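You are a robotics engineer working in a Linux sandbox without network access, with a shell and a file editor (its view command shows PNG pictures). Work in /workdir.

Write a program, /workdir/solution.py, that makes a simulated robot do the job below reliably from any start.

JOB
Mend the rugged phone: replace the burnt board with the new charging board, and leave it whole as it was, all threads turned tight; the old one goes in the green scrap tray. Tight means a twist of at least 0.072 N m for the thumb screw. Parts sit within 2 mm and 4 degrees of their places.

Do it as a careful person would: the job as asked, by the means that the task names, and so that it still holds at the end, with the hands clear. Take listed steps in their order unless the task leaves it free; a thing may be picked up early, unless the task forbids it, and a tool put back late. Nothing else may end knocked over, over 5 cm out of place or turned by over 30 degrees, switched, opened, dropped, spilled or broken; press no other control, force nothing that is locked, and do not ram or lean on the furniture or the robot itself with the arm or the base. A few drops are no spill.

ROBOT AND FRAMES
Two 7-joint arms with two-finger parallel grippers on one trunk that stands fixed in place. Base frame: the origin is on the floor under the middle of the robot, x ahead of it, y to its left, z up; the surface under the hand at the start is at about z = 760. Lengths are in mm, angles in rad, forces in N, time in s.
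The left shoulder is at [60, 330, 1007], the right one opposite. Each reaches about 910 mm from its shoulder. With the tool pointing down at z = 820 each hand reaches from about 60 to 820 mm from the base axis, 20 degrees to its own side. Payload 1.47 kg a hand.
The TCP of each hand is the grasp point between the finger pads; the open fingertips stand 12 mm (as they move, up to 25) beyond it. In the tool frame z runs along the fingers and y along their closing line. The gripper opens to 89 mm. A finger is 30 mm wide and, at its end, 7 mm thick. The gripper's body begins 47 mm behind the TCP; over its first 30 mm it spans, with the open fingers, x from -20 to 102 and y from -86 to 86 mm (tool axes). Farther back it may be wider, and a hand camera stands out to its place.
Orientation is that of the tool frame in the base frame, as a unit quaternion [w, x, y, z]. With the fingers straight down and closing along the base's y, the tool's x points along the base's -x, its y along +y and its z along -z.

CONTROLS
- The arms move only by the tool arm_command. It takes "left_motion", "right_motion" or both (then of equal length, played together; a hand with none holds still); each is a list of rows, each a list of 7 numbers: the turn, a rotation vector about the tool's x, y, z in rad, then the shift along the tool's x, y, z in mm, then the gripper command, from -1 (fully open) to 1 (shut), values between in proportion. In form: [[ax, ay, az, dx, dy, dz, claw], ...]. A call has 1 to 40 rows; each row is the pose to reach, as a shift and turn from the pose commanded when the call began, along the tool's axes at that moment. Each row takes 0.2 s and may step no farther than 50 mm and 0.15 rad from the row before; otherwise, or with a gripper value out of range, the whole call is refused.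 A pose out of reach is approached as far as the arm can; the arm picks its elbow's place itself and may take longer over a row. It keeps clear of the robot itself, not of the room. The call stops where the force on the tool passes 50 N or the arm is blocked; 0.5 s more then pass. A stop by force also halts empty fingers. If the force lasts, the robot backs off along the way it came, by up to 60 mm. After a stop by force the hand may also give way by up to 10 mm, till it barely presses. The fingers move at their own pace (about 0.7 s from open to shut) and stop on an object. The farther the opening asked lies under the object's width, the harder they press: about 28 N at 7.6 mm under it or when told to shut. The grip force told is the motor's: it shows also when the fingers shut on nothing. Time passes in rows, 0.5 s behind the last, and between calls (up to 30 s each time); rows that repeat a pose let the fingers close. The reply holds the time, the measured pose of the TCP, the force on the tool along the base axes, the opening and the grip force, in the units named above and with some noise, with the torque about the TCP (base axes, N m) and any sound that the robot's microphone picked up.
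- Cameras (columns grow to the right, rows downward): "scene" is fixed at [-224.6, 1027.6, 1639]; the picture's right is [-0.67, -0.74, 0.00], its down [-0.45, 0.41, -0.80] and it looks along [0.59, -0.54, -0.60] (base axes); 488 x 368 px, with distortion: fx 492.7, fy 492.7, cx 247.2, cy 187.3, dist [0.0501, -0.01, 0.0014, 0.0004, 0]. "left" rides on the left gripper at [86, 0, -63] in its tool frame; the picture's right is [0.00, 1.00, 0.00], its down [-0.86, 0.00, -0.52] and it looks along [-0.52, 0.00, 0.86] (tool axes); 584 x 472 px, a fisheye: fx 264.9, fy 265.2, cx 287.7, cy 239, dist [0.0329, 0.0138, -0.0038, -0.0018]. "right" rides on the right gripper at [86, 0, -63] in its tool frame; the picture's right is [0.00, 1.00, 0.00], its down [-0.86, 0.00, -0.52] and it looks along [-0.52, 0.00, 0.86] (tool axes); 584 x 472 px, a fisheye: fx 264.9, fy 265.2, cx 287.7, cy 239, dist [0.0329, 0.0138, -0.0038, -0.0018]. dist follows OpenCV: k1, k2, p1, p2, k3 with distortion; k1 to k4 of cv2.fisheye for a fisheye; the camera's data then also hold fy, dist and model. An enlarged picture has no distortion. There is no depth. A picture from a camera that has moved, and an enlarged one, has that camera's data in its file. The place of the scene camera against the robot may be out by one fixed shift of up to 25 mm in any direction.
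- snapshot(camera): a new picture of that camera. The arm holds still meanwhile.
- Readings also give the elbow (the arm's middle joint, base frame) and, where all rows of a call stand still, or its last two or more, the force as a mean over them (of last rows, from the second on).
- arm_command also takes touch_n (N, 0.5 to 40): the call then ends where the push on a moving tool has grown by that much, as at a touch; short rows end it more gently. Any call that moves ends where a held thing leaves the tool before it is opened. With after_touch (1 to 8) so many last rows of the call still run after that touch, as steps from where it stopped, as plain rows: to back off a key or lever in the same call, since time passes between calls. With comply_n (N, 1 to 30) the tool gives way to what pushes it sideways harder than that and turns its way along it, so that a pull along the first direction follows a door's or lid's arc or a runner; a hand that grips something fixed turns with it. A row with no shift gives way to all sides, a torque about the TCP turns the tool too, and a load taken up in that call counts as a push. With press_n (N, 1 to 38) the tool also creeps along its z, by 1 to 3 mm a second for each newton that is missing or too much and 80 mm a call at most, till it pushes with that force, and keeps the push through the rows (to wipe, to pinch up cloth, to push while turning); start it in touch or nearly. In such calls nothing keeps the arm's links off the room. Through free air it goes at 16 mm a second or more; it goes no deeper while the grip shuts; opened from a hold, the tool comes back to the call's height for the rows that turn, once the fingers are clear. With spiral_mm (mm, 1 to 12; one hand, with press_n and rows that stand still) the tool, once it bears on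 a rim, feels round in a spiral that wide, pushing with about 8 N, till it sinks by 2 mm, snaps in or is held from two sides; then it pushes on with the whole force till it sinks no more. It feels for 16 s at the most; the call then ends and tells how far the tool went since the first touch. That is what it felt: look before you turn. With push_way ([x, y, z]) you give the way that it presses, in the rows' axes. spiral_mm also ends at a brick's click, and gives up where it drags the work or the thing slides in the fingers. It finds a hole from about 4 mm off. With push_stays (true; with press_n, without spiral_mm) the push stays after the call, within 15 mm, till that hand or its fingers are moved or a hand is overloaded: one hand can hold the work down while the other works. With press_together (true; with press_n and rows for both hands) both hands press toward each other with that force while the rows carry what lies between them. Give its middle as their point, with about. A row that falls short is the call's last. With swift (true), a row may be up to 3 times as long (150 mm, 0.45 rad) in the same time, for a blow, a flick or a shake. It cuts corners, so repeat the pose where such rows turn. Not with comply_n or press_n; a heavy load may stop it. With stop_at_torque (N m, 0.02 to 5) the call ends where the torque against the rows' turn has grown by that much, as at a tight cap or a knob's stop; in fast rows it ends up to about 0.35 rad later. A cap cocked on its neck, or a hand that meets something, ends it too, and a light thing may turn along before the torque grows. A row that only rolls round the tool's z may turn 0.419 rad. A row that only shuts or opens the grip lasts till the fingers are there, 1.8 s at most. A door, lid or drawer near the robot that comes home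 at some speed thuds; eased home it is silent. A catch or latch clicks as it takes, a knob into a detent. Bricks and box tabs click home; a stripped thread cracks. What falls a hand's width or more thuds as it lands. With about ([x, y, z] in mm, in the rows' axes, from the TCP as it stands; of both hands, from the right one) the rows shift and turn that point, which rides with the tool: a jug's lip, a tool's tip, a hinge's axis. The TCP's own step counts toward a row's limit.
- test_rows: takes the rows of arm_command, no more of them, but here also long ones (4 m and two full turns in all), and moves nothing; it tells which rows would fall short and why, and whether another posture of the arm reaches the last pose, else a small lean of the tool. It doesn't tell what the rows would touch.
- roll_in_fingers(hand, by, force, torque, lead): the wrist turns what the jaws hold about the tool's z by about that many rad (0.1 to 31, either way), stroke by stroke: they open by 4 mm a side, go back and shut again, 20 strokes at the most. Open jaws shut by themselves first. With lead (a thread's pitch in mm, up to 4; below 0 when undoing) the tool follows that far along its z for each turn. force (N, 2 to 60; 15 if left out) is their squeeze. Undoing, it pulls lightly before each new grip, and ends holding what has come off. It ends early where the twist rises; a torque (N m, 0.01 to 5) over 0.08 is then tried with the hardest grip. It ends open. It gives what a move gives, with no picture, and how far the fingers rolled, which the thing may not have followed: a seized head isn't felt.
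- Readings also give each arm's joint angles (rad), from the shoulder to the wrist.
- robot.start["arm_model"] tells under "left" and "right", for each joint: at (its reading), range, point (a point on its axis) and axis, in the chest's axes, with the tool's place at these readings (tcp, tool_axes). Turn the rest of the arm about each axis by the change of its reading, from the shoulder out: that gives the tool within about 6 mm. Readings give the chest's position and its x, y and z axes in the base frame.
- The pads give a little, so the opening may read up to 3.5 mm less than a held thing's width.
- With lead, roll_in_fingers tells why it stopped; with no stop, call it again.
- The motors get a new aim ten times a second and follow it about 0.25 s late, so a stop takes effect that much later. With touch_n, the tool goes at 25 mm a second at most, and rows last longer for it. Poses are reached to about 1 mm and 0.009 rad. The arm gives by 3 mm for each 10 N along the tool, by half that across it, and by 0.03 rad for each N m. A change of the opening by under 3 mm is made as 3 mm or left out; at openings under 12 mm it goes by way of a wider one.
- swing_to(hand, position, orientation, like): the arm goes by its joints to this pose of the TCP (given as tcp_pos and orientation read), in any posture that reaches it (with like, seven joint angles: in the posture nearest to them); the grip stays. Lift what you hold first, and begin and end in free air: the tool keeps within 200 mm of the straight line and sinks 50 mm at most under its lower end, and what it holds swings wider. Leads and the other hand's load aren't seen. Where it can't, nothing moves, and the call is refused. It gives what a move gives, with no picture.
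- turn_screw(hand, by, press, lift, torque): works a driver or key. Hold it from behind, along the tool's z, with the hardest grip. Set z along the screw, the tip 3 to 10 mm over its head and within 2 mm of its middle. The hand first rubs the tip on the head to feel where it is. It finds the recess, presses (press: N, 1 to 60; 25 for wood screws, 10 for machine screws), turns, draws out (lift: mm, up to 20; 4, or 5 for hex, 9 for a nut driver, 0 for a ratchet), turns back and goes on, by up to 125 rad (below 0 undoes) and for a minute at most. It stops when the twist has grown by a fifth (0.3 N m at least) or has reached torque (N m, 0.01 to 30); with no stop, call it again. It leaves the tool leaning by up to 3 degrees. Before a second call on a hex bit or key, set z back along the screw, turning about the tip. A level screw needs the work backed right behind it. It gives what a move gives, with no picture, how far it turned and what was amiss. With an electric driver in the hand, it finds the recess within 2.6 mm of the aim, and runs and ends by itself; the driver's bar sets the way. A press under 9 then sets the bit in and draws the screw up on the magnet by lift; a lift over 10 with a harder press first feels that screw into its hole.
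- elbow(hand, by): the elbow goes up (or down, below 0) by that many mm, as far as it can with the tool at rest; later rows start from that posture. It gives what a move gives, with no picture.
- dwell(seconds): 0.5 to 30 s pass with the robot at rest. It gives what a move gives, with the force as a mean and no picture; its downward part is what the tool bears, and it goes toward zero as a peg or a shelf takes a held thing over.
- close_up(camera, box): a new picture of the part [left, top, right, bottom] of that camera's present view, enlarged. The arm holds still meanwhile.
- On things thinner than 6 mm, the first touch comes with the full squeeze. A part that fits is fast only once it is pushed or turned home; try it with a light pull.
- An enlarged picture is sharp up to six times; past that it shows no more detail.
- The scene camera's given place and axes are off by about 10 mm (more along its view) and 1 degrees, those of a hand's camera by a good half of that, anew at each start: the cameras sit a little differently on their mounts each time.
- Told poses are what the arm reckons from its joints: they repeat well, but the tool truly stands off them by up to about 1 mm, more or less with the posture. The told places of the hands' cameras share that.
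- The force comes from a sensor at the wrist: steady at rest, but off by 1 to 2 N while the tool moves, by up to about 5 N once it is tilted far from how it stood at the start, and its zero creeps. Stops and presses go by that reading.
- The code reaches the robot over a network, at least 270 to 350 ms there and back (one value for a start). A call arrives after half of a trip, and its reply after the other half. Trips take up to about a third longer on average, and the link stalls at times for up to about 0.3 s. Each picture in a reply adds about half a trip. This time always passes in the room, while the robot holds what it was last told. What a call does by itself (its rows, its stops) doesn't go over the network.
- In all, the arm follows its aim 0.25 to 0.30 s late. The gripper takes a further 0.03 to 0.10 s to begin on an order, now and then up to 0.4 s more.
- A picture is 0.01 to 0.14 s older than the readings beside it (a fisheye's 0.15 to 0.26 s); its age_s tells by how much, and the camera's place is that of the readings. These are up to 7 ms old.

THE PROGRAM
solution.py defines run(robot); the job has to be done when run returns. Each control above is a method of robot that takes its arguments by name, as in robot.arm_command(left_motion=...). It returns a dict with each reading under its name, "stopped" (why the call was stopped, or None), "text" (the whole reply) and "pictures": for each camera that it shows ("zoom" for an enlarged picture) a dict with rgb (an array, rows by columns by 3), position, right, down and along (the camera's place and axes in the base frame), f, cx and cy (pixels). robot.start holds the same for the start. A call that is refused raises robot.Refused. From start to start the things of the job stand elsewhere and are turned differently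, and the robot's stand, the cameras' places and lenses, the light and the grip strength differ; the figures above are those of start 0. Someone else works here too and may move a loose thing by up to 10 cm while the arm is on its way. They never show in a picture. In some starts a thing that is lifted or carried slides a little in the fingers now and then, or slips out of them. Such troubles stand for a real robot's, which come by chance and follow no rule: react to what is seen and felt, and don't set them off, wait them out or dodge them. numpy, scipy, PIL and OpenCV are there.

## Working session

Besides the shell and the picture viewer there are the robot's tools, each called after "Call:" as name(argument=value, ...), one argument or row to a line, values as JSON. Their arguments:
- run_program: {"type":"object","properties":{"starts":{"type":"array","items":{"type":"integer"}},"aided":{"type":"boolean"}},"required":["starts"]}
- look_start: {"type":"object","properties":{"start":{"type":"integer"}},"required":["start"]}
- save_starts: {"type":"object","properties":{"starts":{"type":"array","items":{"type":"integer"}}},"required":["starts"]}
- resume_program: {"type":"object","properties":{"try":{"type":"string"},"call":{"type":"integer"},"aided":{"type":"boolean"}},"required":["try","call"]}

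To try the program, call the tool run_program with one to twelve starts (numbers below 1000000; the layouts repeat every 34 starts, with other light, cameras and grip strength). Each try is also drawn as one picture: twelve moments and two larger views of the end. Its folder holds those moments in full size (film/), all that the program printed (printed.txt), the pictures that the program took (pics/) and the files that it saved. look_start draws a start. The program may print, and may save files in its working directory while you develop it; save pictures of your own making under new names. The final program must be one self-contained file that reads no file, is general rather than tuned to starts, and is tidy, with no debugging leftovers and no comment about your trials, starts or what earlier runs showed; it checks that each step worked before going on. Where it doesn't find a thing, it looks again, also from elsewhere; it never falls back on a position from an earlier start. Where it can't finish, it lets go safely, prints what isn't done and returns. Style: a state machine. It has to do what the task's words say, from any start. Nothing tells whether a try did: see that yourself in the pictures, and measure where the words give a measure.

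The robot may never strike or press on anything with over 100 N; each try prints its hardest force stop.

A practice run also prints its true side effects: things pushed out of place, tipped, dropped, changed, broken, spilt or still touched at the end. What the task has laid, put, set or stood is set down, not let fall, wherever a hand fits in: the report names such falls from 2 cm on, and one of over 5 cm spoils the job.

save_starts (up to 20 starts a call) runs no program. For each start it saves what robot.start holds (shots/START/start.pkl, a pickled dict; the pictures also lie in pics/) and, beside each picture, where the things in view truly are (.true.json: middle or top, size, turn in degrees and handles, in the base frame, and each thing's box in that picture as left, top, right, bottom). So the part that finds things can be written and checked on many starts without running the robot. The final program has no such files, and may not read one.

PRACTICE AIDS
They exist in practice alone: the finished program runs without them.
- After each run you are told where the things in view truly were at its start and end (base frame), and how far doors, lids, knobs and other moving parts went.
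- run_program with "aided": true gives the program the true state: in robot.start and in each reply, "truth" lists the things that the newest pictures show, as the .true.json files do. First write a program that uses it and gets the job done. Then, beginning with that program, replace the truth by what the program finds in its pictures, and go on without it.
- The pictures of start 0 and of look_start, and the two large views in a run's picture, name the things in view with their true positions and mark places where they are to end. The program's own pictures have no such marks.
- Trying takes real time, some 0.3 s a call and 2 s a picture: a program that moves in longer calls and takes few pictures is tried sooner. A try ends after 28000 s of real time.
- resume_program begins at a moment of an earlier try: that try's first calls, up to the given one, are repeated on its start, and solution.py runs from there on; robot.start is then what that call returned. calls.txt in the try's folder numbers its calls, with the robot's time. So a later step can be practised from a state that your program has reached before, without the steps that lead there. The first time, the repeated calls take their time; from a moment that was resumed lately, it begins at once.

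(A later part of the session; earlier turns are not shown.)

```bash
cd /workdir; cat src/30_parts.py
```

```text
# ---------------------------------------------------------------- the parts
# A part's frame lies on its top face. x runs along the phone towards its speaker end, z points up.

TABLE = 760.0
PHONE_TOP = TABLE + 35.0
POSTS = (-77.0, 77.0)                           # where the screws go
HEAD, AROUND_HEAD, ON_HEAD = 14.0, 23.0, 5.0    # a screw head's width, and the openings round it and on it
PITCH, THREAD = 0.7, 30.0                       # mm a turn; rad from tight to free
LEAD = PITCH / (2 * np.pi)

ORANGE, SLATE, GREY, WHITE = (215, 110, 55), (65, 65, 70), (115, 115, 130), (210, 210, 220)
BLACK, BLUE, BRASS, YELLOW = (30, 28, 30), (55, 75, 135), (190, 150, 50), (210, 190, 45)
RED, GREEN, OLIVE = (185, 70, 70), (40, 130, 70), (75, 75, 40)

SHELL_PATTERN = Pattern(
    [Patch(chamfered(-86, 86, -38, 38, 8), 0, ORANGE), Patch(rectangle(-25, 25, -9, 9), 0, SLATE),
     Patch(chamfered(-68.95, -51.05, 0.05, 29.95, 3.2), 0.2, SLATE, ORANGE)]
    + [Patch(rectangle(x - 1.22, x + 1.22, y, y + 18), 0.7, SLATE, ORANGE)
       for x in -34.76 + 8 * np.arange(13) for y in (-32, 14)]
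    + [Patch(disc(x, 0, 12), 0, None) for x in POSTS], spacing=3.0)

PHONE_PATTERN = Pattern(
    [Patch(rectangle(-72, -38, -27, 27), -11, BLUE), Patch(rectangle(-68, -56, -26, -4), -9.55, WHITE, BLUE)]
    + [Patch(rectangle(-67, -57, y - 5, y + 5), -5.35, WHITE) for y in (8, 21)]
    + [Patch(disc(-62.1, y, 3.25, 12), -5.35, BLACK, WHITE) for y in (8, 21)]
    + [Patch(disc(x, 0, 4.55), -1.8, BRASS) for x in POSTS]
    + [Patch(disc(x, 0, 2.2, 16), -1.8, BLACK, BRASS) for x in POSTS], spacing=2.0)

BATTERY_PATTERN = Pattern(
    [Patch(rectangle(-33, 31.5, -27, 27), 0, YELLOW), Patch(rectangle(-30, 30, -25, 25), 0, WHITE, YELLOW),
     Patch(rectangle(-33.5, -30.5, -12, 12), 0, RED), Patch(rectangle(-13, 12, -19, -13.5), 0, GREY),
     Patch(rectangle(-19, 18, 2.5, 8), 0, (150, 150, 165)), Patch(rectangle(-23, 23, 11, 17), 0, (150, 150, 165))],
    spacing=2.0)

SPEAKER_PATTERN = Pattern(
    [Patch(rectangle(-14, 14, -27, 27), 0, GREY), Patch(rectangle(-28, -14, -20, 20), 0, GREY),
     Patch(rectangle(-7.95, 7.95, -16.95, 16.95), 0, WHITE, GREY)]
    + [Patch(rectangle(-5.95, 5.95, y - 0.78, y + 0.78), 0, SLATE, WHITE) for y in 3.19 * (np.arange(10) - 4.5)],
    spacing=1.5)


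def board_pattern(colour, marks, against=None):
    return Pattern([Patch(rectangle(-11.58, 11.58, -23.58, 23.58), -3, colour, against), *marks,
                    Patch(rectangle(-9.9, 1.9, -21.9, -12.1), -0.3, WHITE, SLATE),
                    Patch(disc(-4, 16, 5), -0.1, WHITE, SLATE)], spacing=1.2)


NEW_BOARD_PATTERN = board_pattern(GREEN, [Patch(rectangle(4.7, 11.7, -4, 4), -1.0, WHITE, SLATE),
                                          Patch(rectangle(-8, -1, -6, 8), -2, SLATE)], against=(66, 46, 56))
OLD_BOARD_PATTERN = board_pattern(OLIVE, [Patch(disc(*blot), -1, BLACK) for blot in
                                          ((4, 0, 7), (-2, -6, 7), (5, 9, 5), (6, -12, 4))])
SPARE_PATTERN = Pattern([Patch(rectangle(-30, 30, -36, 36), 0, WHITE), *NEW_BOARD_PATTERN.patches], spacing=3.0)


# The tool's pose in a part's frame, the width that it then holds, and how wide the fingers open round it.
Grip = namedtuple("Grip", "pose width opening")


def level_grip(x, depth, width, opening):
    return Grip(Pose((x, 0, tip_length(width) - depth), pointing_down(0)), width, opening)


def corner_grip(corner, yaw, lean, width, opening):
    """A grip by a leaning hand, given by the point between the fingertips' lowest corners."""
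    axes = pointing_down(yaw, lean)
    return Grip(Pose(corner - axes @ (-15, 0, tip_length(width)), axes), width, opening)


def board_side_grip(lean, along=0.0):
    """A board taken across its narrow width, by a hand that leans as far as its reach needs."""
    corner = (0, along - 2 / np.tan(lean), -5.4 - 4 * np.sin(lean))
    return corner_grip(corner, -np.pi / 2, lean, 24, 31 if along else 36)


# Only a finger's corner fits between the guides at a board's ends. The hand may lean either way along the phone.
BOARD_END_GRIPS = (corner_grip((3, 0, -5.4), 0, 0.35, 48, 56), corner_grip((-4.5, 0, -5.4), np.pi, 0.4, 48, 56))

ALL_ROUND = np.radians(np.arange(0, 360, 9))
NEARLY = np.radians(np.arange(-12, 13, 3))
EITHER_WAY = np.r_[NEARLY, NEARLY + np.pi]
ROUGHLY = np.radians([-12, -4, 4, 12, 168, 176, 184, 192])


class Part:
    """A thing to be found and, but for the phone itself, to be handled."""

    frailty, from_edge = 1.5, 70.0      # how easily it is upset where it is parked; how far in from the table's edge

    def __init__(self, name, pattern, grain, size, height, seat=(0, 0, 0), entry=0, grip=None, rest=None, repeat=0,
                 two_way=False):
        self.name, self.pattern = name, pattern
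        self.grain, self.repeat = grain, repeat             # a cell size that resolves its pattern; its period along x
        self.two_way = two_way                              # its pattern looks much the same either way round
        self.size, self.height = np.array(size), height     # half its length and width; its whole height
        self.radius = float(np.hypot(*size))
        self.rest = rest or Pose((0, 0, height))            # how it lies on a flat surface
        self.seat, self.entry = Pose(seat), entry           # its place in the phone; how deep it sinks in there
        self.leeway = max(1.2, 0.3 * entry)                 # it counts as in if it stops no higher than this
        self.grip = grip                                    # how the right hand takes it
        self.pose = self.berth = None                       # where it was last seen; where it is parked
        self.snags = 0                                      # how often in a row the fingers met something beside it

    @property
    def room(self):
        """Half the length and width that it takes up with the open fingers round it."""
        return np.maximum(self.size, (24, self.grip.opening / 2 + 13) if self.grip else 0)

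    def lies_on_table(self):
        return abs(self.pose.p[2] - TABLE - self.rest.p[2]) < 4 and abs(self.pose.tilt - self.rest.tilt) < 0.1

    def settled(self):
        """Its pose without the slight tilt that a single view may pretend."""
        if self.pose.tilt < 0.1 or abs(self.pose.tilt - self.rest.tilt) < 0.1:
            return self.pose.level_frame() @ Pose(R=self.rest.R if self.pose.tilt > 0.1 else None)
        return self.pose

    def guesses(self, view, frame, reach):
        """Poses, in a wide stretch round a frame, that are worth a closer look."""
        step = max(2 * self.grain, reach / 130)
        return [pose for _, pose in search(view, self.pattern, frame, reach, ALL_ROUND, step, keep=4)]

    def match(self, view, frame, reach, turns=NEARLY, doubt=FREE):
        """Its pose near a frame as a view shows it, or None."""
        reaches = self.grain * np.array([2, 1.3, 0.8, 0.5])
        guesses = search(view, self.pattern, frame, reach, turns, self.grain, keep=2)
        fits = [fit([view], self.pattern, guess, doubt, reaches)
                for likeness, guess in guesses if likeness > max(0.25, 0.85 * guesses[0][0])]
        if fits and self.repeat:
            best = max(fits, key=lambda result: result[1])[0]
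            fits += [fit([view], self.pattern, best @ Pose((x, 0, 0)), doubt, reaches[2:])
                     for x in (-self.repeat, self.repeat)]
        pose, agreement = max(fits, key=lambda result: result[1], default=(None, 0))
        return pose if agreement > 0.7 else None

    def recognise(self, view, guess):
        """Its pose near a rough guess, or None. It may lie on top of something, or lean against it."""
        ray = (guess.p - view.camera.p) / (guess.p - view.camera.p)[2]
        planes = [guess.moved(ray * higher) @ Pose(R=rotvec((x, y, 0)))
                  for higher in (-6, 9, 24) for x, y in ((0, 0), *disc(0, 0, 0.5, 8))]
        found = [search(view, self.pattern, plane, 10, ROUGHLY, 1.5 * self.grain, keep=1)[0] for plane in planes]
        for plane in [guess] + [pose for _, pose in sorted(found, key=lambda result: -result[0])[:3]]:
            pose = self.match(view, plane, 12, EITHER_WAY)
            if pose and pose.tilt < 0.8 and TABLE < pose.p[2] < PHONE_TOP + 35:
                flipped = self.two_way and abs(wrap(pose.yaw - self.pose.yaw)) > np.pi / 2
                return pose @ Pose(R=rot("z", np.pi * flipped))
        return None

    def measure(self, view, expected, reach, doubt=FREE):
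        """Its pose near the expected one, or None. It is truest if the part lies in the expected plane."""
        pose = self.match(view, expected, reach, doubt=doubt)
        if pose:
            offset = expected.inv() @ pose
            if abs(offset.p[2]) < 2.2 and offset.tilt < np.clip(1.5 / max(self.size), 0.03, 0.07):
                flat, agreement = fit([view], self.pattern, expected @ offset.level_frame().at_height(0), LEVEL)
                return flat if agreement > 0.82 else pose
        return pose


# How a screw rests: its tilt, which sends its tip along x; the height of the middle of its top; the grip on it.
# A toppled one is taken with the fingers' very corners, so that they keep off the table as it is stood up again.
Stance = namedtuple("Stance", "tilt height grip")
STANDING = Stance(0.0, 16.0, level_grip(0, 7.8, HEAD, AROUND_HEAD))
LEANING = Stance(0.86, 11.8, level_grip(-8, 11.0, HEAD, 27))
LYING = Stance(np.pi / 2, 7.0, level_grip(-6, 6.2, HEAD, 27))
HEAD_DOWN = Stance(np.pi, 0.0, level_grip(-10, -0.8, HEAD, 27))


class Screw(Part):
    """A thumb screw. Out of the phone it is stood on its flat tip. Its frame stays level however it rests."""

    TOP = 6.3
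    frailty, from_edge = 6.0, 160.0

    def __init__(self, name, x):
        super().__init__(name, None, 0, (7, 7), 16.0, (x, 0, 10 + LEAD * THREAD), 2.7)
        self.assume(STANDING)
        self.fast, self.tight = True, False     # it is in its thread; it has been tightened afresh
        self.undone = 0.0                       # how far it is turned back from tight

    def assume(self, stance):
        self.stance, self.grip, self.rest = stance, stance.grip, Pose((0, 0, stance.height))

    def guesses(self, view, frame, reach):
        found = search_discs(view, self.TOP, frame.at_height(TABLE + self.height), reach, keep=4)
        return [Pose.level(*pose.p, self.pose.yaw) for _, pose in found]

    def recognise(self, view, guess):
        return self.match(view, guess, 12)

    def match(self, view, frame, reach, turns=None, doubt=FREE):
        likeness, pose = search_discs(view, self.TOP, frame, reach)[0]
        return pose if likeness > 0.45 else None

    def measure(self, view, expected, reach, doubt=FREE):
        """A held screw that seems to have shifted far has slid down the fingers instead."""
        pose = self.match(view, expected, reach)
        if pose and doubt is HELD and np.linalg.norm(pose.p - expected.p) > 1.2:
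            ray = pose.p - view.camera.p
            pose = pose.moved(ray * ((expected.p - pose.p)[:2] @ ray[:2]) / (ray[:2] @ ray[:2]))
        return pose
```

```bash
cd /workdir; cat src/40_hand.py src/50_bench.py
```

```text
# ---------------------------------------------------------------- the hands

CLEAR = PHONE_TOP + 75.0     # a TCP height at which empty fingers pass over everything low on the bench


class Setback(Exception):
    """A step did not work out; it may be tried again, or the job may go back to an earlier state."""

    def __init__(self, reason, back_to=None):
        super().__init__(reason)
        self.back_to = back_to


class Hand:
    """One arm with its gripper and camera."""

    ROLL_LIMIT = 2.72
    ELBOW_UP = (-0.26, -0.75, 0.0, 2.45, 0.0, 1.44, -1.83)     # the joints at rest; from here none meets its stop

    def __init__(self, robot, side):
        self.robot, self.side = robot, side
        self.sign = 1 if side == "left" else -1
        self.shoulder = np.array([60.0, 330.0 * self.sign, 1007.0])
        self.lens = robot.start["pictures"][side]
        self.read(robot.start)
        self.eye = self.pose.inv() @ View(self.lens).told
        self.mount = Pose()
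        self.opening = OPEN
        self.load = self.hold = self.held_by = None    # the part in the fingers, its pose in the tool, the grip

    def read(self, reply, aim=None):
        """Takes in a reply's readings and tells why its call was stopped, if it was.

        The tool scatters round the pose commanded, so that one is tracked, as a running mean of the readings.
        """
        w, x, y, z = reply[self.side + "_orientation"]
        self.pose = Pose(reply[self.side + "_tcp_pos"], Rotation.from_quat([x, y, z, w]).as_matrix())
        self.width = reply[self.side + "_width"]
        self.force = np.array(reply.get(self.side + "_mean force", reply[self.side + "_ft_force"]), float)
        joints = reply[self.side + "_joint angles"]
        self.wrist, self.twisted = joints[6], abs(joints[2]) > 0.3 or abs(joints[4]) > 1.0
        self.at_rest = False
        stopped = reply.get("stopped")
        miss = (aim or self.pose).inv() @ self.pose
        if aim and not stopped and np.linalg.norm(miss.p) < 4 and miss.angle < 0.04:
            self.readings += 1
            self.aim = aim.nudged(np.r_[miss.p, miss.turn] / min(self.readings, 6))
            return None
        self.aim, self.readings = self.pose, 1
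        return stopped or (aim and "it fell short")

    def reaches(self, pose, spare=6.0):
        """Whether the arm reaches a pose, or each of a stack of poses that share their axes."""
        x, y, along = (pose.R.T @ (self.shoulder - pose((0, 0, -246.7))).T)
        return np.hypot(along, np.hypot(x, y) - 76.0) <= 649.0 - spare

    def turns_to(self, pose):
        """Whether the wrist stays well off its stops at a pose."""
        return np.abs(self.heading(pose) - self.bearing(pose.p) - self.sign * np.pi) < self.ROLL_LIMIT - 0.3

    def bearing(self, point):
        return np.arctan2(point[..., 1] - self.shoulder[1], point[..., 0] - self.shoulder[0])

    def heading(self, pose, wrist=0.0):
        """A pose's yaw, counted on the turn of the wrist that lies nearest to the given one."""
        near = self.bearing(pose.p) + self.sign * (np.pi + wrist)
        return near + wrap(np.arctan2(-pose.R[0, 1], pose.R[1, 1]) - near)

    def send(self, steps, **options):
        """Plays rows of [turn, shift]; tells why they were stopped, if they were."""
        claw = float(np.clip(1 - 2 * self.opening / OPEN, -1, 1))
        rows = [[*map(float, step), claw] for step in steps]
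        reply = self.robot.arm_command(**{self.side + "_motion": rows}, **options)
        return self.read(reply, self.aim @ Pose(rows[-1][3:6], rotvec(rows[-1][:3])))

    def move(self, *targets, pace=45.0, **options):
        """Goes through the targets in straight lines, turning the way that keeps the wrist off its stops."""
        poses, start, yaw = [], self.aim, self.heading(self.aim, self.wrist)
        for target in targets:
            turn = self.heading(target) - yaw
            if abs(wrap(turn)) < 0.1:
                turn = wrap(turn)
            bend = Pose(R=start.R.T @ rot("z", -turn) @ target.R).turn
            count = int(max(np.linalg.norm(target.p - start.p) / pace, (abs(turn) + np.linalg.norm(bend)) / 0.14)) + 1
            poses += [Pose(start.p + t * (target.p - start.p), rot("z", t * turn) @ start.R @ rotvec(t * bend))
                      for t in np.arange(1, count + 1) / count]
            start, yaw = target, yaw + turn
        base = self.aim
        for first in range(0, len(poses), 21):
            steps = [base.inv() @ pose for pose in poses[first:first + 21]]
            stopped = self.send([[*step.turn, *step.p] for step in steps], **options)
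            if stopped:
                return stopped
            base = base @ steps[-1]
        return None

    def go(self, *targets, pace=45.0):
        """A move through free air that has to arrive."""
        stopped = self.move(*targets, pace=pace)
        self.check_load()
        if np.linalg.norm(self.pose.p - targets[-1].p) > 8:
            raise Setback(f"the {self.side} hand did not get there ({stopped})")

    def travel(self, target, height, pace=45.0):
        """Goes to a pose by way of a level path on which the TCP keeps at or above `height`."""
        if np.linalg.norm(target.p[:2] - self.aim.p[:2]) < 12:
            return self.go(target, pace=pace)
        corners = [pose.at_height(height) for pose in (self.aim, target) if pose.p[2] < height - 2]
        return self.go(*corners, target, pace=pace)

    def retire(self):
        """Goes up and back to its own side, and rests there with the elbow up."""
        rest = Pose((320, 400 * self.sign, 1040), pointing_down(self.sign * np.pi / 2))
        if np.linalg.norm(self.pose.p - rest.p) > 10:
            if self.pose.p[2] < CLEAR:
                self.rise(CLEAR - self.pose.p[2], pace=40)
            self.opening = OPEN
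            x, y, _ = self.pose.p
            self.move(Pose((min(x, 380), self.sign * max(self.sign * y, -100), 1020), self.pose.R), rest)
        if self.twisted or np.linalg.norm(self.pose.p - rest.p) > 10:
            swung = any(self.swing(rest.moved((ahead, 0, 0))) for ahead in (0, 100, -60))
            if not swung and np.linalg.norm(self.pose.p - rest.p) > 100:
                raise Setback(f"the {self.side} arm finds no way back")

    def swing(self, pose):
        """Goes to a pose by the joints, ending with the elbow up; tells whether there was a way."""
        x, y, z, w = Rotation.from_matrix(pose.R).as_quat().tolist()
        try:
            self.read(self.robot.swing_to(hand=self.side, position=pose.p.tolist(), orientation=[w, x, y, z],
                                          like=list(self.ELBOW_UP)))
        except self.robot.Refused:
            return False
        return True

    def climb(self, by, pace, **options):
        """Straight up (or down, below 0) without turning; tells whether it was stopped."""
        count = min(int(abs(by) / pace) + 1, 40)
        start, readings, shift = self.aim, self.readings, self.aim.R.T @ UP * by
        stopped = self.send([[0, 0, 0, *(shift * k / count)] for k in range(1, count + 1)], **options)
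        if stopped and np.linalg.norm((self.pose.p - start.p)[:2]) < 2:
            self.aim, self.readings = start.at_height(self.pose.p[2]), readings
        self.check_load()
        return bool(stopped)

    def rise(self, by, pace=20.0):
        self.climb(by, pace)

    def sink(self, by, touch, pace=1.2):
        """Straight down till it touches something; tells whether it did."""
        return self.climb(-by, pace, touch_n=touch)

    def roll(self, angle, sink=0.0, pace=0.41, regrip=None, **options):
        """Turns about the tool's z, after setting the fingers to a new opening if one is given."""
        count = min(int(abs(angle) / pace) + 1, 39)
        steps = [[0, 0, angle * k / count, 0, 0, sink * k / count] for k in range(1, count + 1)]
        if regrip is not None:
            self.opening = regrip
            steps.insert(0, np.zeros(6))
        return self.send(steps, **options)

    def roll_left(self, way):
        """How far the tool can still roll one way (1 or -1) about its z."""
        return way * self.ROLL_LIMIT + self.sign * self.wrist

    def grip(self, opening):
        self.opening = opening
        self.send([np.zeros(6)])

    def settle(self):
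        """Waits till the arm has stopped creeping."""
        if not self.at_rest:
            self.send([np.zeros(6)] * 2)
        self.at_rest = True

    def weigh(self):
        """The load that hangs on the tool, as a mean over a moment at rest."""
        self.send([np.zeros(6)] * 4)
        self.at_rest = True
        return -self.force[2]

    def feel_round(self, width, force):
        """Presses down and feels round in a spiral till what it holds drops into a recess; tells how far it sank."""
        before = self.pose.p[2]
        self.send([np.zeros(6)] * 2, press_n=force, spiral_mm=width, push_way=(-self.aim.R[2]).tolist())
        self.check_load()
        return before - self.pose.p[2]

    def drag(self, shift, force=3):
        """Presses down and moves sideways, taking along what lies under the fingertips."""
        self.move(self.aim.moved(shift), pace=2.5, press_n=force, push_way=(-self.aim.R[2]).tolist())

    def is_held_down(self, idle, pull):
        """Tries what the fingers grip with a light pull of some mm, and eases it back if it is fast."""
        self.rise(pull, pace=1)
        fast = self.weigh() - idle > 0.9
        if fast:
            self.sink(pull + 0.5, touch=3, pace=1)
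        return fast

    def check_load(self):
        """Raises a setback if the part has left the fingers."""
        part = self.load
        if part and self.width < self.held_by.width - 3:
            part.pose, self.load = (self.pose @ self.hold).level_frame(), None
            raise Setback(f"the {part.name} slipped out of the fingers")

    def looking_from(self, place, axes):
        """The tool's pose that puts the camera at a place."""
        return Pose(place - axes @ self.eye.p, axes)

    def snapshot(self):
        self.settle()
        return self.view(self.robot.snapshot(camera=self.side)["pictures"][self.side])

    def close_up(self, point, radius):
        """An enlarged picture of what lies within a radius of a point."""
        self.settle()
        ahead = View(self.lens)
        uv = ahead.project(point + raised(disc(0, 0, radius), 0), self.pose @ self.eye @ self.mount)
        size = np.array(ahead.rgb.shape[1::-1])
        low, high = np.clip(uv.min(0), 0, size - 40), np.clip(uv.max(0), 40, size)
        half = min(max((high - low).max() / 2, 30), size.min() / 2)
        middle = np.clip((low + high) / 2, half, size - half)
        box = [int(v) for v in (*(middle - half), *(middle + half))]
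        return self.view(self.robot.close_up(camera=self.side, box=box)["pictures"]["zoom"])

    def view(self, picture):
        """A picture of this hand's camera; its place also tells where the tool has come to rest."""
        self.pose = View(picture).told @ self.eye.inv()
        return View(picture, self.mount, self.pose, self.width)
# ---------------------------------------------------------------- the bench

TRAY_RIM, TRAY_FLOOR = TABLE + 24.0, TABLE + 4.0
TRAY_SIZE, TRAY_ROOM = np.array([65.0, 50.0]), np.array([58.0, 43.0])     # half its length and width, outside and in


def gaps(pose, half, point):
    """How far a point lies outside a rectangle, along each of its sides."""
    return np.abs(pose.inv()(point)[:2]) - half


def find_tray(view, around, reach):
    """The scrap tray's pose at the height of its rim, long side along x, or None."""
    plan = view.plan(Pose((*around[:2], TRAY_RIM)), reach + 85, reach + 85, 2.0)
    r, g, b = np.moveaxis(cv2.GaussianBlur(plan.rgb, (0, 0), 1) + 3, 2, 0)
    green = plan.seen & (g > r) & (g > b) & (r + b < 1.58 * g) & (b > 0.42 * g)
    green = ndimage.binary_opening(ndimage.binary_fill_holes(ndimage.binary_closing(green)), iterations=3)
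    labels, count = ndimage.label(green)
    for label in range(1, count + 1):
        cells = np.argwhere(labels == label)[:, ::-1].astype(np.float32)
        middle, (a, b), angle = cv2.minAreaRect(cells)
        if 105 < 2 * max(a, b) < 155 and 78 < 2 * min(a, b) < 120 and len(cells) > 0.6 * a * b:
            return Pose(plan.point(middle)[0], rot("z", np.radians(angle + (0 if a > b else 90))))
    return None


def off_path(points, start, end):
    """How far points lie from straight paths, as seen from above."""
    way, to_points = (end - start)[..., :2], (points - start)[..., :2]
    share = np.clip((to_points * way).sum(-1) / ((way * way).sum(-1) + 1e-6), 0, 1)
    return np.linalg.norm(to_points - share[..., None] * way, axis=-1)


def peril(part, start, end, other, place):
    """How bad it is that a part is carried past another one, onto which it might fall."""
    return other.frailty * np.clip(part.radius + other.radius + 30 - off_path(place, start, end), 0, 60)


def unlikeness(a, b, both):
    """How far each cell's shade in one plan lies outside those round it in another, whatever their exposure."""
    weight = both.astype(np.float32)
    exposure = cv2.GaussianBlur((a - b) * weight[..., None], (0, 0), 6)
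    b = b + exposure / (cv2.GaussianBlur(weight, (0, 0), 6)[..., None] + 1e-6)
    near = cv2.getStructuringElement(cv2.MORPH_CROSS, (3, 3))
    outside = [a - cv2.dilate(b, near), cv2.erode(b, near) - a, b - cv2.dilate(a, near), cv2.erode(a, near) - b]
    return np.where(both, np.maximum(np.max(outside, axis=(0, 3)), 0), -1)


class Bench:
    """A map of the table top. A place counts as bare where it looks the same from different viewpoints."""

    STEP, DEPTH = 4.0, 272.0    # its cells' size; how far in from the table's front edge it is meant for parking

    def __init__(self, views, phone, boxes):
        """`boxes` are the things known to stand there, as (pose of the top, half sizes)."""
        plans = [view.plan(Pose((phone.p[0], -270, TABLE)), 280, 560, self.STEP) for view in views]
        self.points = plans[0].points
        seen = [plan.seen & self.in_sight(view, boxes) for view, plan in zip(views, plans)]
        shades = [np.log(cv2.GaussianBlur(plan.rgb + plan.rgb.max(2, keepdims=True), (0, 0), 0.7) + 50)
                  for plan in plans]
        self.front = self.front_edge(shades, seen, phone)
        self.on_table = self.points[..., 0] > self.front + 8
        unlike = np.max([unlikeness(shades[a], shades[b], seen[a] & seen[b] & self.on_table)
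                         for a, b in combinations(range(len(views)), 2)], axis=0)
        labels, _ = ndimage.label(ndimage.binary_opening(unlike > 0.08), np.ones((3, 3)))
        self.raised = (labels > 0) & (np.bincount(labels.ravel())[labels] > 24)
        solid = ndimage.binary_fill_holes(ndimage.binary_closing(self.raised, iterations=3))
        self.bare = (unlike >= 0) & ~solid & (self.points[..., 0] < self.front + self.DEPTH)
        slopes = [np.linalg.norm(np.gradient(shade, axis=(0, 1)), axis=(0, 3)) for shade in shades]
        self.plain = np.sum(np.multiply(slopes, seen), axis=0) < 0.15 * np.sum(seen, axis=0)
        self.refusals = 0

    def in_sight(self, view, boxes):
        points = self.points.reshape(-1, 3)
        clear = ~view.hidden(points, 4) & (np.linalg.norm(points - view.camera.p, axis=1) < 1.9 * (view.camera.p[2] - TABLE))
        for pose, (x, y) in boxes:
            clear &= ~view.behind(pose, [[-x - 6, -y - 6, -50], [x + 6, y + 6, 0]], points)
        return clear.reshape(self.points.shape[:2])

    def front_edge(self, shades, seen, phone):
        """The x of the table's front edge: the strongest long line between the robot and the phone."""
        steps = np.concatenate([np.linalg.norm(np.gradient(shade, axis=1), axis=2)[known.any(1)]
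                                * known[known.any(1)] for shade, known in zip(shades, seen)])
        xs = self.points[0, :, 0]
        return xs[np.argmax(np.where(xs < phone.p[0] - 50, np.percentile(steps, 55, axis=0), 0))]

    def covered(self, pose, half):
        """The cells under a rectangle."""
        return (np.abs(pose.level_frame().inv()(self.points)[..., :2]) < half).all(2)

    def rule_out(self, point):
        """Marks a place where a part could not be set down."""
        self.refusals += 1
        self.bare &= ~self.covered(Pose(point), (30, 30))

    def spots(self, half, yaw, taken):
        """Which places are free for a rectangle, and how good each is: bare, plain and roomy ones are best."""
        free = self.on_table.copy()
        for pose, size in taken:
            free &= ~self.covered(pose, size)
        span = int(np.hypot(*half) / self.STEP) + 1
        cells = np.dstack(np.meshgrid(*[self.STEP * np.arange(-span, span + 1)] * 2))
        shape = (np.abs(cells @ rot("z", yaw)[:2, :2]) <= half).all(2).astype(np.float32)
        blocked, doubtful, patterned = (
            np.abs(np.round(shape.sum() - cv2.filter2D(mask * 1.0, -1, shape, borderType=cv2.BORDER_CONSTANT)))
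            for mask in (free, self.bare, self.plain))
        room = ndimage.distance_transform_edt(blocked + doubtful == 0) * self.STEP
        return blocked == 0, 9 * np.minimum(room, 20) - 30 * np.sqrt(patterned.clip(0, 12)) - 150 * np.sqrt(doubtful)

    def edge_spot(self, near, taken):
        """The best place close to the front edge, with room beside it for a hand that lies flat."""
        free, merit = self.spots((32, 70), 0, taken)
        x, y, _ = np.moveaxis(self.points, 2, 0)
        free &= (x < self.front + 50) & (y < 0)
        if not free.any():
            raise Setback("there is no room at the table's edge")
        return self.points[free][np.argmax((merit - np.abs(y - near[1]) + x)[free])]

    def clutter_from(self, start):
        """How many mm of the straight way from a point to each place lead over raised things."""
        ways = np.linspace(start, self.points, 20)
        cells = ((ways - self.points[0, 0]) / self.STEP)[..., 1::-1]
        share = ndimage.map_coordinates(self.raised * 1.0, np.moveaxis(cells, 3, 0), order=0).mean(0)
        return share * np.linalg.norm(self.points - start, axis=2)

    def crosses_clutter(self, start, end, radius, known):
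        """Whether something of unknown height stands within a radius of a straight path."""
        clutter = self.raised.copy()
        for pose, size in known:
            clutter &= ~self.covered(pose, np.add(size, 45))
        return bool((off_path(self.points[clutter], start, end) < radius).any())
```

```bash
cd /workdir; sed -n 1,400p src/60_job.py
```

```text
# ---------------------------------------------------------------- the job

class State(Enum):
    SURVEY = "finding the phone, the new board and the scrap tray"
    CALIBRATE = "calibrating the hand cameras"
    FETCH_BOARD = "fetching the new board"
    SCREWS_OUT = "taking out the thumb screws"
    SHELL_OFF = "taking off the back shell"
    BATTERY_OUT = "taking out the battery"
    SPEAKER_OUT = "taking out the speaker"
    SCRAP_BOARD = "putting the burnt board in the scrap tray"
    BOARD_IN = "fitting the new board"
    SPEAKER_IN = "fitting the speaker"
    BATTERY_IN = "fitting the battery"
    SHELL_ON = "fitting the back shell"
    SCREWS_IN = "starting the thumb screws"
    TIGHTEN = "tightening the thumb screws"
    DONE = "done"


OUTLOOKS = ((640, -550, 1100), (640, -360, 1100), (640, -170, 1100), (620, 20, 1100))
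DETOURS = ((0, 0, 0), (-50, 60, 0), (20, -50, -30), (-20, 110, 30))
FROM_ABOVE = pointing_down(np.pi, 0.44)
NUDGES = ((0, 0), (0, 0), (0.7, 0), (-0.7, 0), (0, 0.7), (0, -0.7), (0, 0), (0.7, 0.7), (-0.7, -0.7), (0.7, -0.7),
          (-0.7, 0.7), (1.4, 0), (-1.4, 0))
TIGHT = 0.12    # N m, well over the 0.072 asked for


class Repair:
    """The state machine. Each state is a method that returns the next state or raises a setback."""

    ATTEMPTS = 10

    def __init__(self, robot):
        self.robot = robot
        self.left, self.right = Hand(robot, "left"), Hand(robot, "right")
        self.phone = Part("phone", PHONE_PATTERN, 0.9, (105, 56), 35.0)
        self.shell = Part("back shell", SHELL_PATTERN, 1.5, (86, 38), 14.0, (0, 0, 0), 12.0,
                          level_grip(0, -2.7, 16, 30), repeat=8.0)
        self.battery = Part("battery", BATTERY_PATTERN, 1.0, (34, 27), 9.0, (4.1, 0, -2.5), 9.0,
                            level_grip(-3, 6.7, 54, 64), two_way=True)
        self.speaker = Part("speaker", SPEAKER_PATTERN, 0.5, (30, 27), 12.0, (56, 0, -2.1), 6.0,
                            level_grip(-3, 6.0, 54, 64), rest=Pose((0, 0, 8.8), rot("y", 0.21)), two_way=True)
        self.old_board = Part("burnt board", OLD_BOARD_PATTERN, 0.6, (12, 24), 6.0, (56, 0, -8.2), 2.5)
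        self.new_board = Part("new board", NEW_BOARD_PATTERN, 0.6, (12, 24), 6.0, (56, 0, -8.2), 2.5)
        self.screws = (Screw("upper thumb screw", POSTS[0]), Screw("lower thumb screw", POSTS[1]))
        self.parts = (self.new_board, *self.screws, self.shell, self.battery, self.speaker,
                      self.old_board)               # in the order in which they are moved
        self.tray = self.spare_tray = self.bench = None
        self.overviews, self.sightings = [], []
        self.scrapper = self.right                  # the hand that takes the burnt board to the tray
        self.phone_measured = False
        self.surveys = 0

    def run(self, state=State.SURVEY):
        setbacks = Counter()
        while state is not State.DONE:
            try:
                state = self.step(state)
            except (Setback, self.robot.Refused) as trouble:
                print(f"While {state.value}: {trouble}")
                setbacks[state] += 1
                if setbacks[state] == self.ATTEMPTS:
                    break
                state = getattr(trouble, "back_to", None) or state
        self.withdraw()
        left_over = [later.value for later in list(State)[list(State).index(state):-1]]
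        print("Not done: " + "; ".join(left_over) if left_over else "The phone is mended.")

    def step(self, state):
        for hand in (self.left, self.right):
            if hand.load:
                self.park(hand)
        return getattr(self, state.name.lower())()

    def withdraw(self):
        """Sets down whatever is held, if need be right where it is, and takes both hands clear."""
        for hand in (self.left, self.right):
            for action in (self.park, self.let_down, Hand.retire):
                try:
                    if bool(hand.load) != (action is Hand.retire):
                        action(hand)
                except (Setback, self.robot.Refused) as trouble:
                    print(f"While withdrawing: {trouble}")

    # ------------------------------------------------------------ states

    def survey(self):
        """Looks over the bench from a row of outlooks, which is another one each time."""
        hand = self.right
        self.left.retire()
        hand.retire()
        self.overviews, self.sightings, self.tray = [], [], None
        hand.opening, hand.mount = 12.0, Pose()
        detour, self.surveys = DETOURS[self.surveys % len(DETOURS)], self.surveys + 1
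        for outlook in np.add(OUTLOOKS, detour):
            hand.travel(hand.looking_from(outlook, FROM_ABOVE), CLEAR)
            view = hand.snapshot()
            self.overviews.append(view)
            guess = search(view, SHELL_PATTERN, Pose((*outlook[:2], PHONE_TOP)), 260, ALL_ROUND, 3.0)[0][1]
            self.sight_shell(hand, guess, self.sightings)
            self.tray = find_tray(view, outlook, 330) or self.tray
        if not self.sightings or not self.tray:
            raise Setback("the phone or the scrap tray is not in sight")
        self.shell.pose = self.sightings[-1][1].at_height(PHONE_TOP).level_frame()
        return State.CALIBRATE

    def calibrate(self):
        self.calibrate_right()
        self.phone.pose = self.shell.pose
        self.map_bench()
        self.calibrate_left()
        return State.FETCH_BOARD

    def fetch_board(self):
        """The spare tray is beyond the right hand's reach, so the left one brings the board over."""
        board = self.new_board
        board.grip = BOARD_END_GRIPS[0]
        self.right.retire()
        self.locate(self.left, board)
        self.spare_tray = self.spare_tray or board.pose @ Pose((36, 0, 0))
        if not (board.lies_on_table() and self.right_reaches(board.pose, board.grip)):
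            self.take(self.left, board)
            self.park(self.left)
        self.left.retire()
        return State.SCREWS_OUT

    def screws_out(self):
        if not self.shell.berth:
            self.plan_berths()
        for screw in self.screws:
            if screw.fast:
                self.unscrew(screw)
                self.park(self.right)
            self.find_standing(screw)
        return State.SHELL_OFF

    def shell_off(self):
        self.take_out(self.shell)
        return State.BATTERY_OUT

    def battery_out(self):
        self.take_out(self.battery)
        return State.SPEAKER_OUT

    def speaker_out(self):
        self.take_out(self.speaker)
        return State.SCRAP_BOARD

    def scrap_board(self):
        board, hand = self.old_board, self.scrapper
        board.pose = board.pose or self.phone.pose @ board.seat
        board.grip = self.board_grip()
        (self.right if hand is self.left else self.left).retire()
        self.locate(hand, board)
        if not self.in_tray(board):
            self.take(hand, board)
            self.set_down(hand, self.carry_to_tray(hand))
            self.locate(hand, board)
            if not self.in_tray(board):
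                raise Setback("the burnt board does not lie in the tray")
        self.left.retire()
        return State.BOARD_IN

    def board_in(self):
        board, needed = self.new_board, self.board_grip()
        if not self.right_reaches(board.pose, needed, 8):
            board.grip = BOARD_END_GRIPS[0]
            if not self.right_reaches(board.pose, board.grip, 8):
                raise Setback("the new board lies beyond the right hand's reach", State.FETCH_BOARD)
            self.locate(self.right, board)
            self.take(self.right, board)
            board.grip = needed
            self.park(self.right)
        board.grip = needed
        self.put_in(board)
        return State.SPEAKER_IN

    def speaker_in(self):
        self.put_in(self.speaker)
        return State.BATTERY_IN

    def battery_in(self):
        self.put_in(self.battery)
        return State.SHELL_ON

    def shell_on(self):
        self.put_in(self.shell)
        return State.SCREWS_IN

    def screws_in(self):
        hand = self.right
        for screw in self.screws:
            if not screw.fast:
                self.measure_closed_phone()
                self.find_standing(screw)
                self.take(hand, screw)
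                self.start_screw(screw)
                screw.fast, screw.undone = True, THREAD
        return State.TIGHTEN

    def tighten(self):
        hand = self.right
        for screw in self.screws:
            if screw.tight:
                continue
            self.straddle(screw)
            while screw.undone > 5 and not self.stroke(screw, screw.undone - 4, stop_at_torque=0.07):
                pass
            hand.roll(hand.roll_left(-1), regrip=AROUND_HEAD)
            screw.tight = any(self.holds_torque(screw) for _ in range(4))
            self.leave_screw()
            if not screw.tight:
                screw.undone = THREAD
                raise Setback(f"the {screw.name} does not come tight")
        return State.DONE

    # ------------------------------------------------------------ getting ready

    def calibrate_right(self):
        """Works out how the right camera truly sits, from the views of the shell so far and two close ones."""
        hand, shell, sightings = self.right, self.shell, list(self.sightings)
        hand.mount, shell.pose, _ = solve_mount(sightings, SHELL_PATTERN, shell.pose, LEVEL)
        inward = np.append(hand.shoulder[:2] - shell.pose.p[:2], 0)
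        over = shell.pose.p + 20 * inward / np.linalg.norm(inward) + 85 * UP
        hand.opening = OPEN
        for yaw in (-1.9, -0.4):
            hand.travel(Pose(over, pointing_down(yaw)), CLEAR)
            if not self.sight_shell(hand, shell.pose, sightings):
                raise Setback("the phone is not where it was seen", State.SURVEY)
        hand.mount, shell.pose, miss = solve_mount(sightings, SHELL_PATTERN, shell.pose, LEVEL)
        if miss > 0.45:
            raise Setback("the views of the phone do not agree", State.SURVEY)
        hand.retire()

    def map_bench(self):
        views = [View(view.picture, self.right.mount, view.tool, view.width) for view in self.overviews]
        self.tray = find_tray(views[-1], self.tray.p, 40) or self.tray
        self.bench = Bench(views, self.phone.pose, [(self.phone.pose, self.phone.size), (self.tray, TRAY_SIZE)])
        found = [search(view, SPARE_PATTERN, Pose(view.camera.p + (100, 130, 0)).at_height(TABLE + 17), 300,
                        ALL_ROUND, 2.0)[0] for view in views[-2:]]
        self.new_board.pose = max(found, key=lambda match: match[0])[1]

    def calibrate_left(self):
        """Works out how the left camera truly sits, from one view of the shell."""
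        hand, shell, sightings = self.left, self.shell, []
        for lean in np.radians(np.arange(0, 70, 5)):
            axes = pointing_down(np.pi + hand.bearing(shell.pose.p) + 0.35, lean)
            outlook = hand.looking_from(shell.pose.p - 280 * (axes @ hand.eye.R[:, 2]), axes)
            if hand.reaches(outlook, 15):
                break
        hand.go(Pose((380, 120, 1000), outlook.R), outlook)
        if not self.sight_shell(hand, shell.pose, sightings):
            raise Setback("the left camera does not see the phone", State.SURVEY)
        hand.mount = solve_mount(sightings, SHELL_PATTERN, shell.pose, FIXED)[0]

    # ------------------------------------------------------------ screws

    def unscrew(self, screw):
        """Turns a screw out of its thread and lifts it."""
        hand = self.right
        self.straddle(screw)
        if screw.undone >= THREAD:
            self.unbind(screw)
        while screw.undone < THREAD - 3.5:
            self.stroke(screw, -THREAD)
        for _ in range(3):
            hand.grip(AROUND_HEAD)
            idle = hand.weigh()
            self.stroke(screw, -THREAD)
            if not hand.is_held_down(idle, 2.5):
                screw.fast = False
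                hand.load, hand.held_by, hand.hold = screw, screw.grip, screw.grip.pose.inv()
                return hand.rise(8, pace=3)
        self.leave_screw()
        raise Setback(f"the {screw.name} is still in its thread")

    def unbind(self, screw):
        """Frees a screw that has dropped back into its thread, or that is too stiff for the usual grip."""
        hand = self.right
        self.stroke(screw, 3.5)
        hand.read(self.robot.roll_in_fingers(hand=hand.side, by=-1.5, force=60, torque=2 * TIGHT))
        screw.undone = 0.0

    def find_standing(self, screw):
        """Measures a loose screw, after standing it up again if it has toppled."""
        hand = self.right
        for _ in range(5):
            self.locate(hand, screw)
            if screw.stance is STANDING:
                return
            if hand.turns_to(screw.pose @ screw.grip.pose):
                self.turn_up(screw)
            else:
                self.turn_round(screw)
        raise Setback(f"the {screw.name} does not stay standing")

    def turn_round(self, screw):
        """Lays a toppled screw down so that the wrist can turn to it, taking it from the other side."""
        usual = screw.grip
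        screw.grip = usual._replace(pose=Pose((4, 0, usual.pose.p[2]), pointing_down(np.pi)))
        try:
            self.take(self.right, screw)
        finally:
            screw.grip = usual
        self.park(self.right)

    def turn_up(self, screw):
        """Turns a toppled screw by up to a quarter turn towards standing.

        The hand has to lie flat for that, so it is done at the table's front edge, with the wrist beyond it.
        """
        hand, lean = self.right, min(screw.stance.tilt, np.pi / 2)
        stance = LYING if screw.stance is HEAD_DOWN else STANDING
        x, y, _ = self.bench.edge_spot(screw.pose.p, self.known_things(screw))
        goal = Pose.level(x, y, TABLE + stance.height, np.pi)
        self.take(hand, screw)
        self.carry(hand, goal)
        upright, target = hand.aim, goal @ Pose(R=rot("y", lean)) @ hand.hold.inv()
        try:
            hand.go(target.moved(35 * UP), pace=10)
            self.set_down(hand, target, goal)
            screw.assume(stance)
        finally:
            hand.go(upright.at_height(CLEAR), pace=15)
        hand.retire()

    def start_screw(self, screw):
        """Sets the held screw on its post, here and there round the middle, till the thread takes it."""
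        hand, seat = self.right, self.phone.pose @ screw.seat
        self.carry(hand, seat)
        idle = hand.weigh()
        for nudge in NUDGES:
            if not any(nudge):
                self.remeasure_hold(hand)
            high = self.lower_onto(seat @ Pose((*nudge, 0)))
            if high < -3:
                break
            if high < 2 and hand.is_held_down(idle, 1.7):
                return self.release(hand, seat)
        hand.rise(25, pace=4)
        raise Setback(f"the {screw.name} does not take its thread")

    def screw_grip(self, screw):
        """Where the TCP belongs on a screw that is in the phone."""
        sunk = LEAD * np.clip(THREAD - screw.undone, 0, THREAD)
        return (self.phone.pose @ screw.seat @ screw.grip.pose).p - sunk * UP

    def straddle(self, screw):
        hand = self.right
        self.measure_closed_phone()
        hand.opening = AROUND_HEAD
        grip = Pose(self.screw_grip(screw), pointing_down(self.phone.pose.yaw))
        hand.travel(grip.moved(22 * UP), grip.p[2] + 22)
        if hand.move(grip, pace=4, touch_n=4):
            hand.rise(40)
            raise Setback(f"the fingers met something over the {screw.name}")

    def stroke(self, screw, angle, **options):
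        """Winds the wrist back and turns a screw by up to an angle (above 0 does it up); tells if it was stopped."""
        hand, way = self.right, np.sign(angle)
        hand.roll(hand.roll_left(-way), regrip=AROUND_HEAD)
        before = hand.heading(hand.aim, hand.wrist)
        grip = Pose(self.screw_grip(screw), pointing_down(before))
        error = grip.inv() @ hand.aim
        if np.linalg.norm(error.p) > 0.45 or error.angle > 0.008:
            hand.move(grip, pace=5)
        angle = way * min(abs(angle), abs(hand.roll_left(way)))
        stopped = hand.roll(angle, LEAD * angle, regrip=ON_HEAD, **options)
        if abs(hand.width - HEAD) > 2.5:
            self.leave_screw()
            raise Setback(f"the fingers missed the {screw.name}")
        screw.undone -= before - hand.heading(hand.pose, hand.wrist)
        return bool(stopped)

    def holds_torque(self, screw):
        """Does up the screw in the fingers; tells whether it stood the torque while hardly turning."""
        hand = self.right
        reply = self.robot.roll_in_fingers(hand=hand.side, by=max(screw.undone, 0) / 2 + 6, torque=TIGHT, lead=PITCH)
        stopped, rolled = hand.read(reply) or "", abs(reply["fingers rolled"])
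        screw.undone -= rolled
        return "rose to the torque" in stopped and rolled < 1

    def leave_screw(self):
        self.right.grip(AROUND_HEAD)
        self.right.rise(24)

    # ------------------------------------------------------------ the phone's parts

    def take_out(self, part):
        part.pose = part.pose or self.phone.pose @ part.seat
        self.locate(self.right, part)
        if not part.lies_on_table():
            self.follow_phone(part)
            self.take(self.right, part)
            self.park(self.right)

    def follow_phone(self, part):
        """Takes the phone's place from a part that was just seen in it, unless the part only lies on top."""
        implied = part.pose @ part.seat.inv()
```

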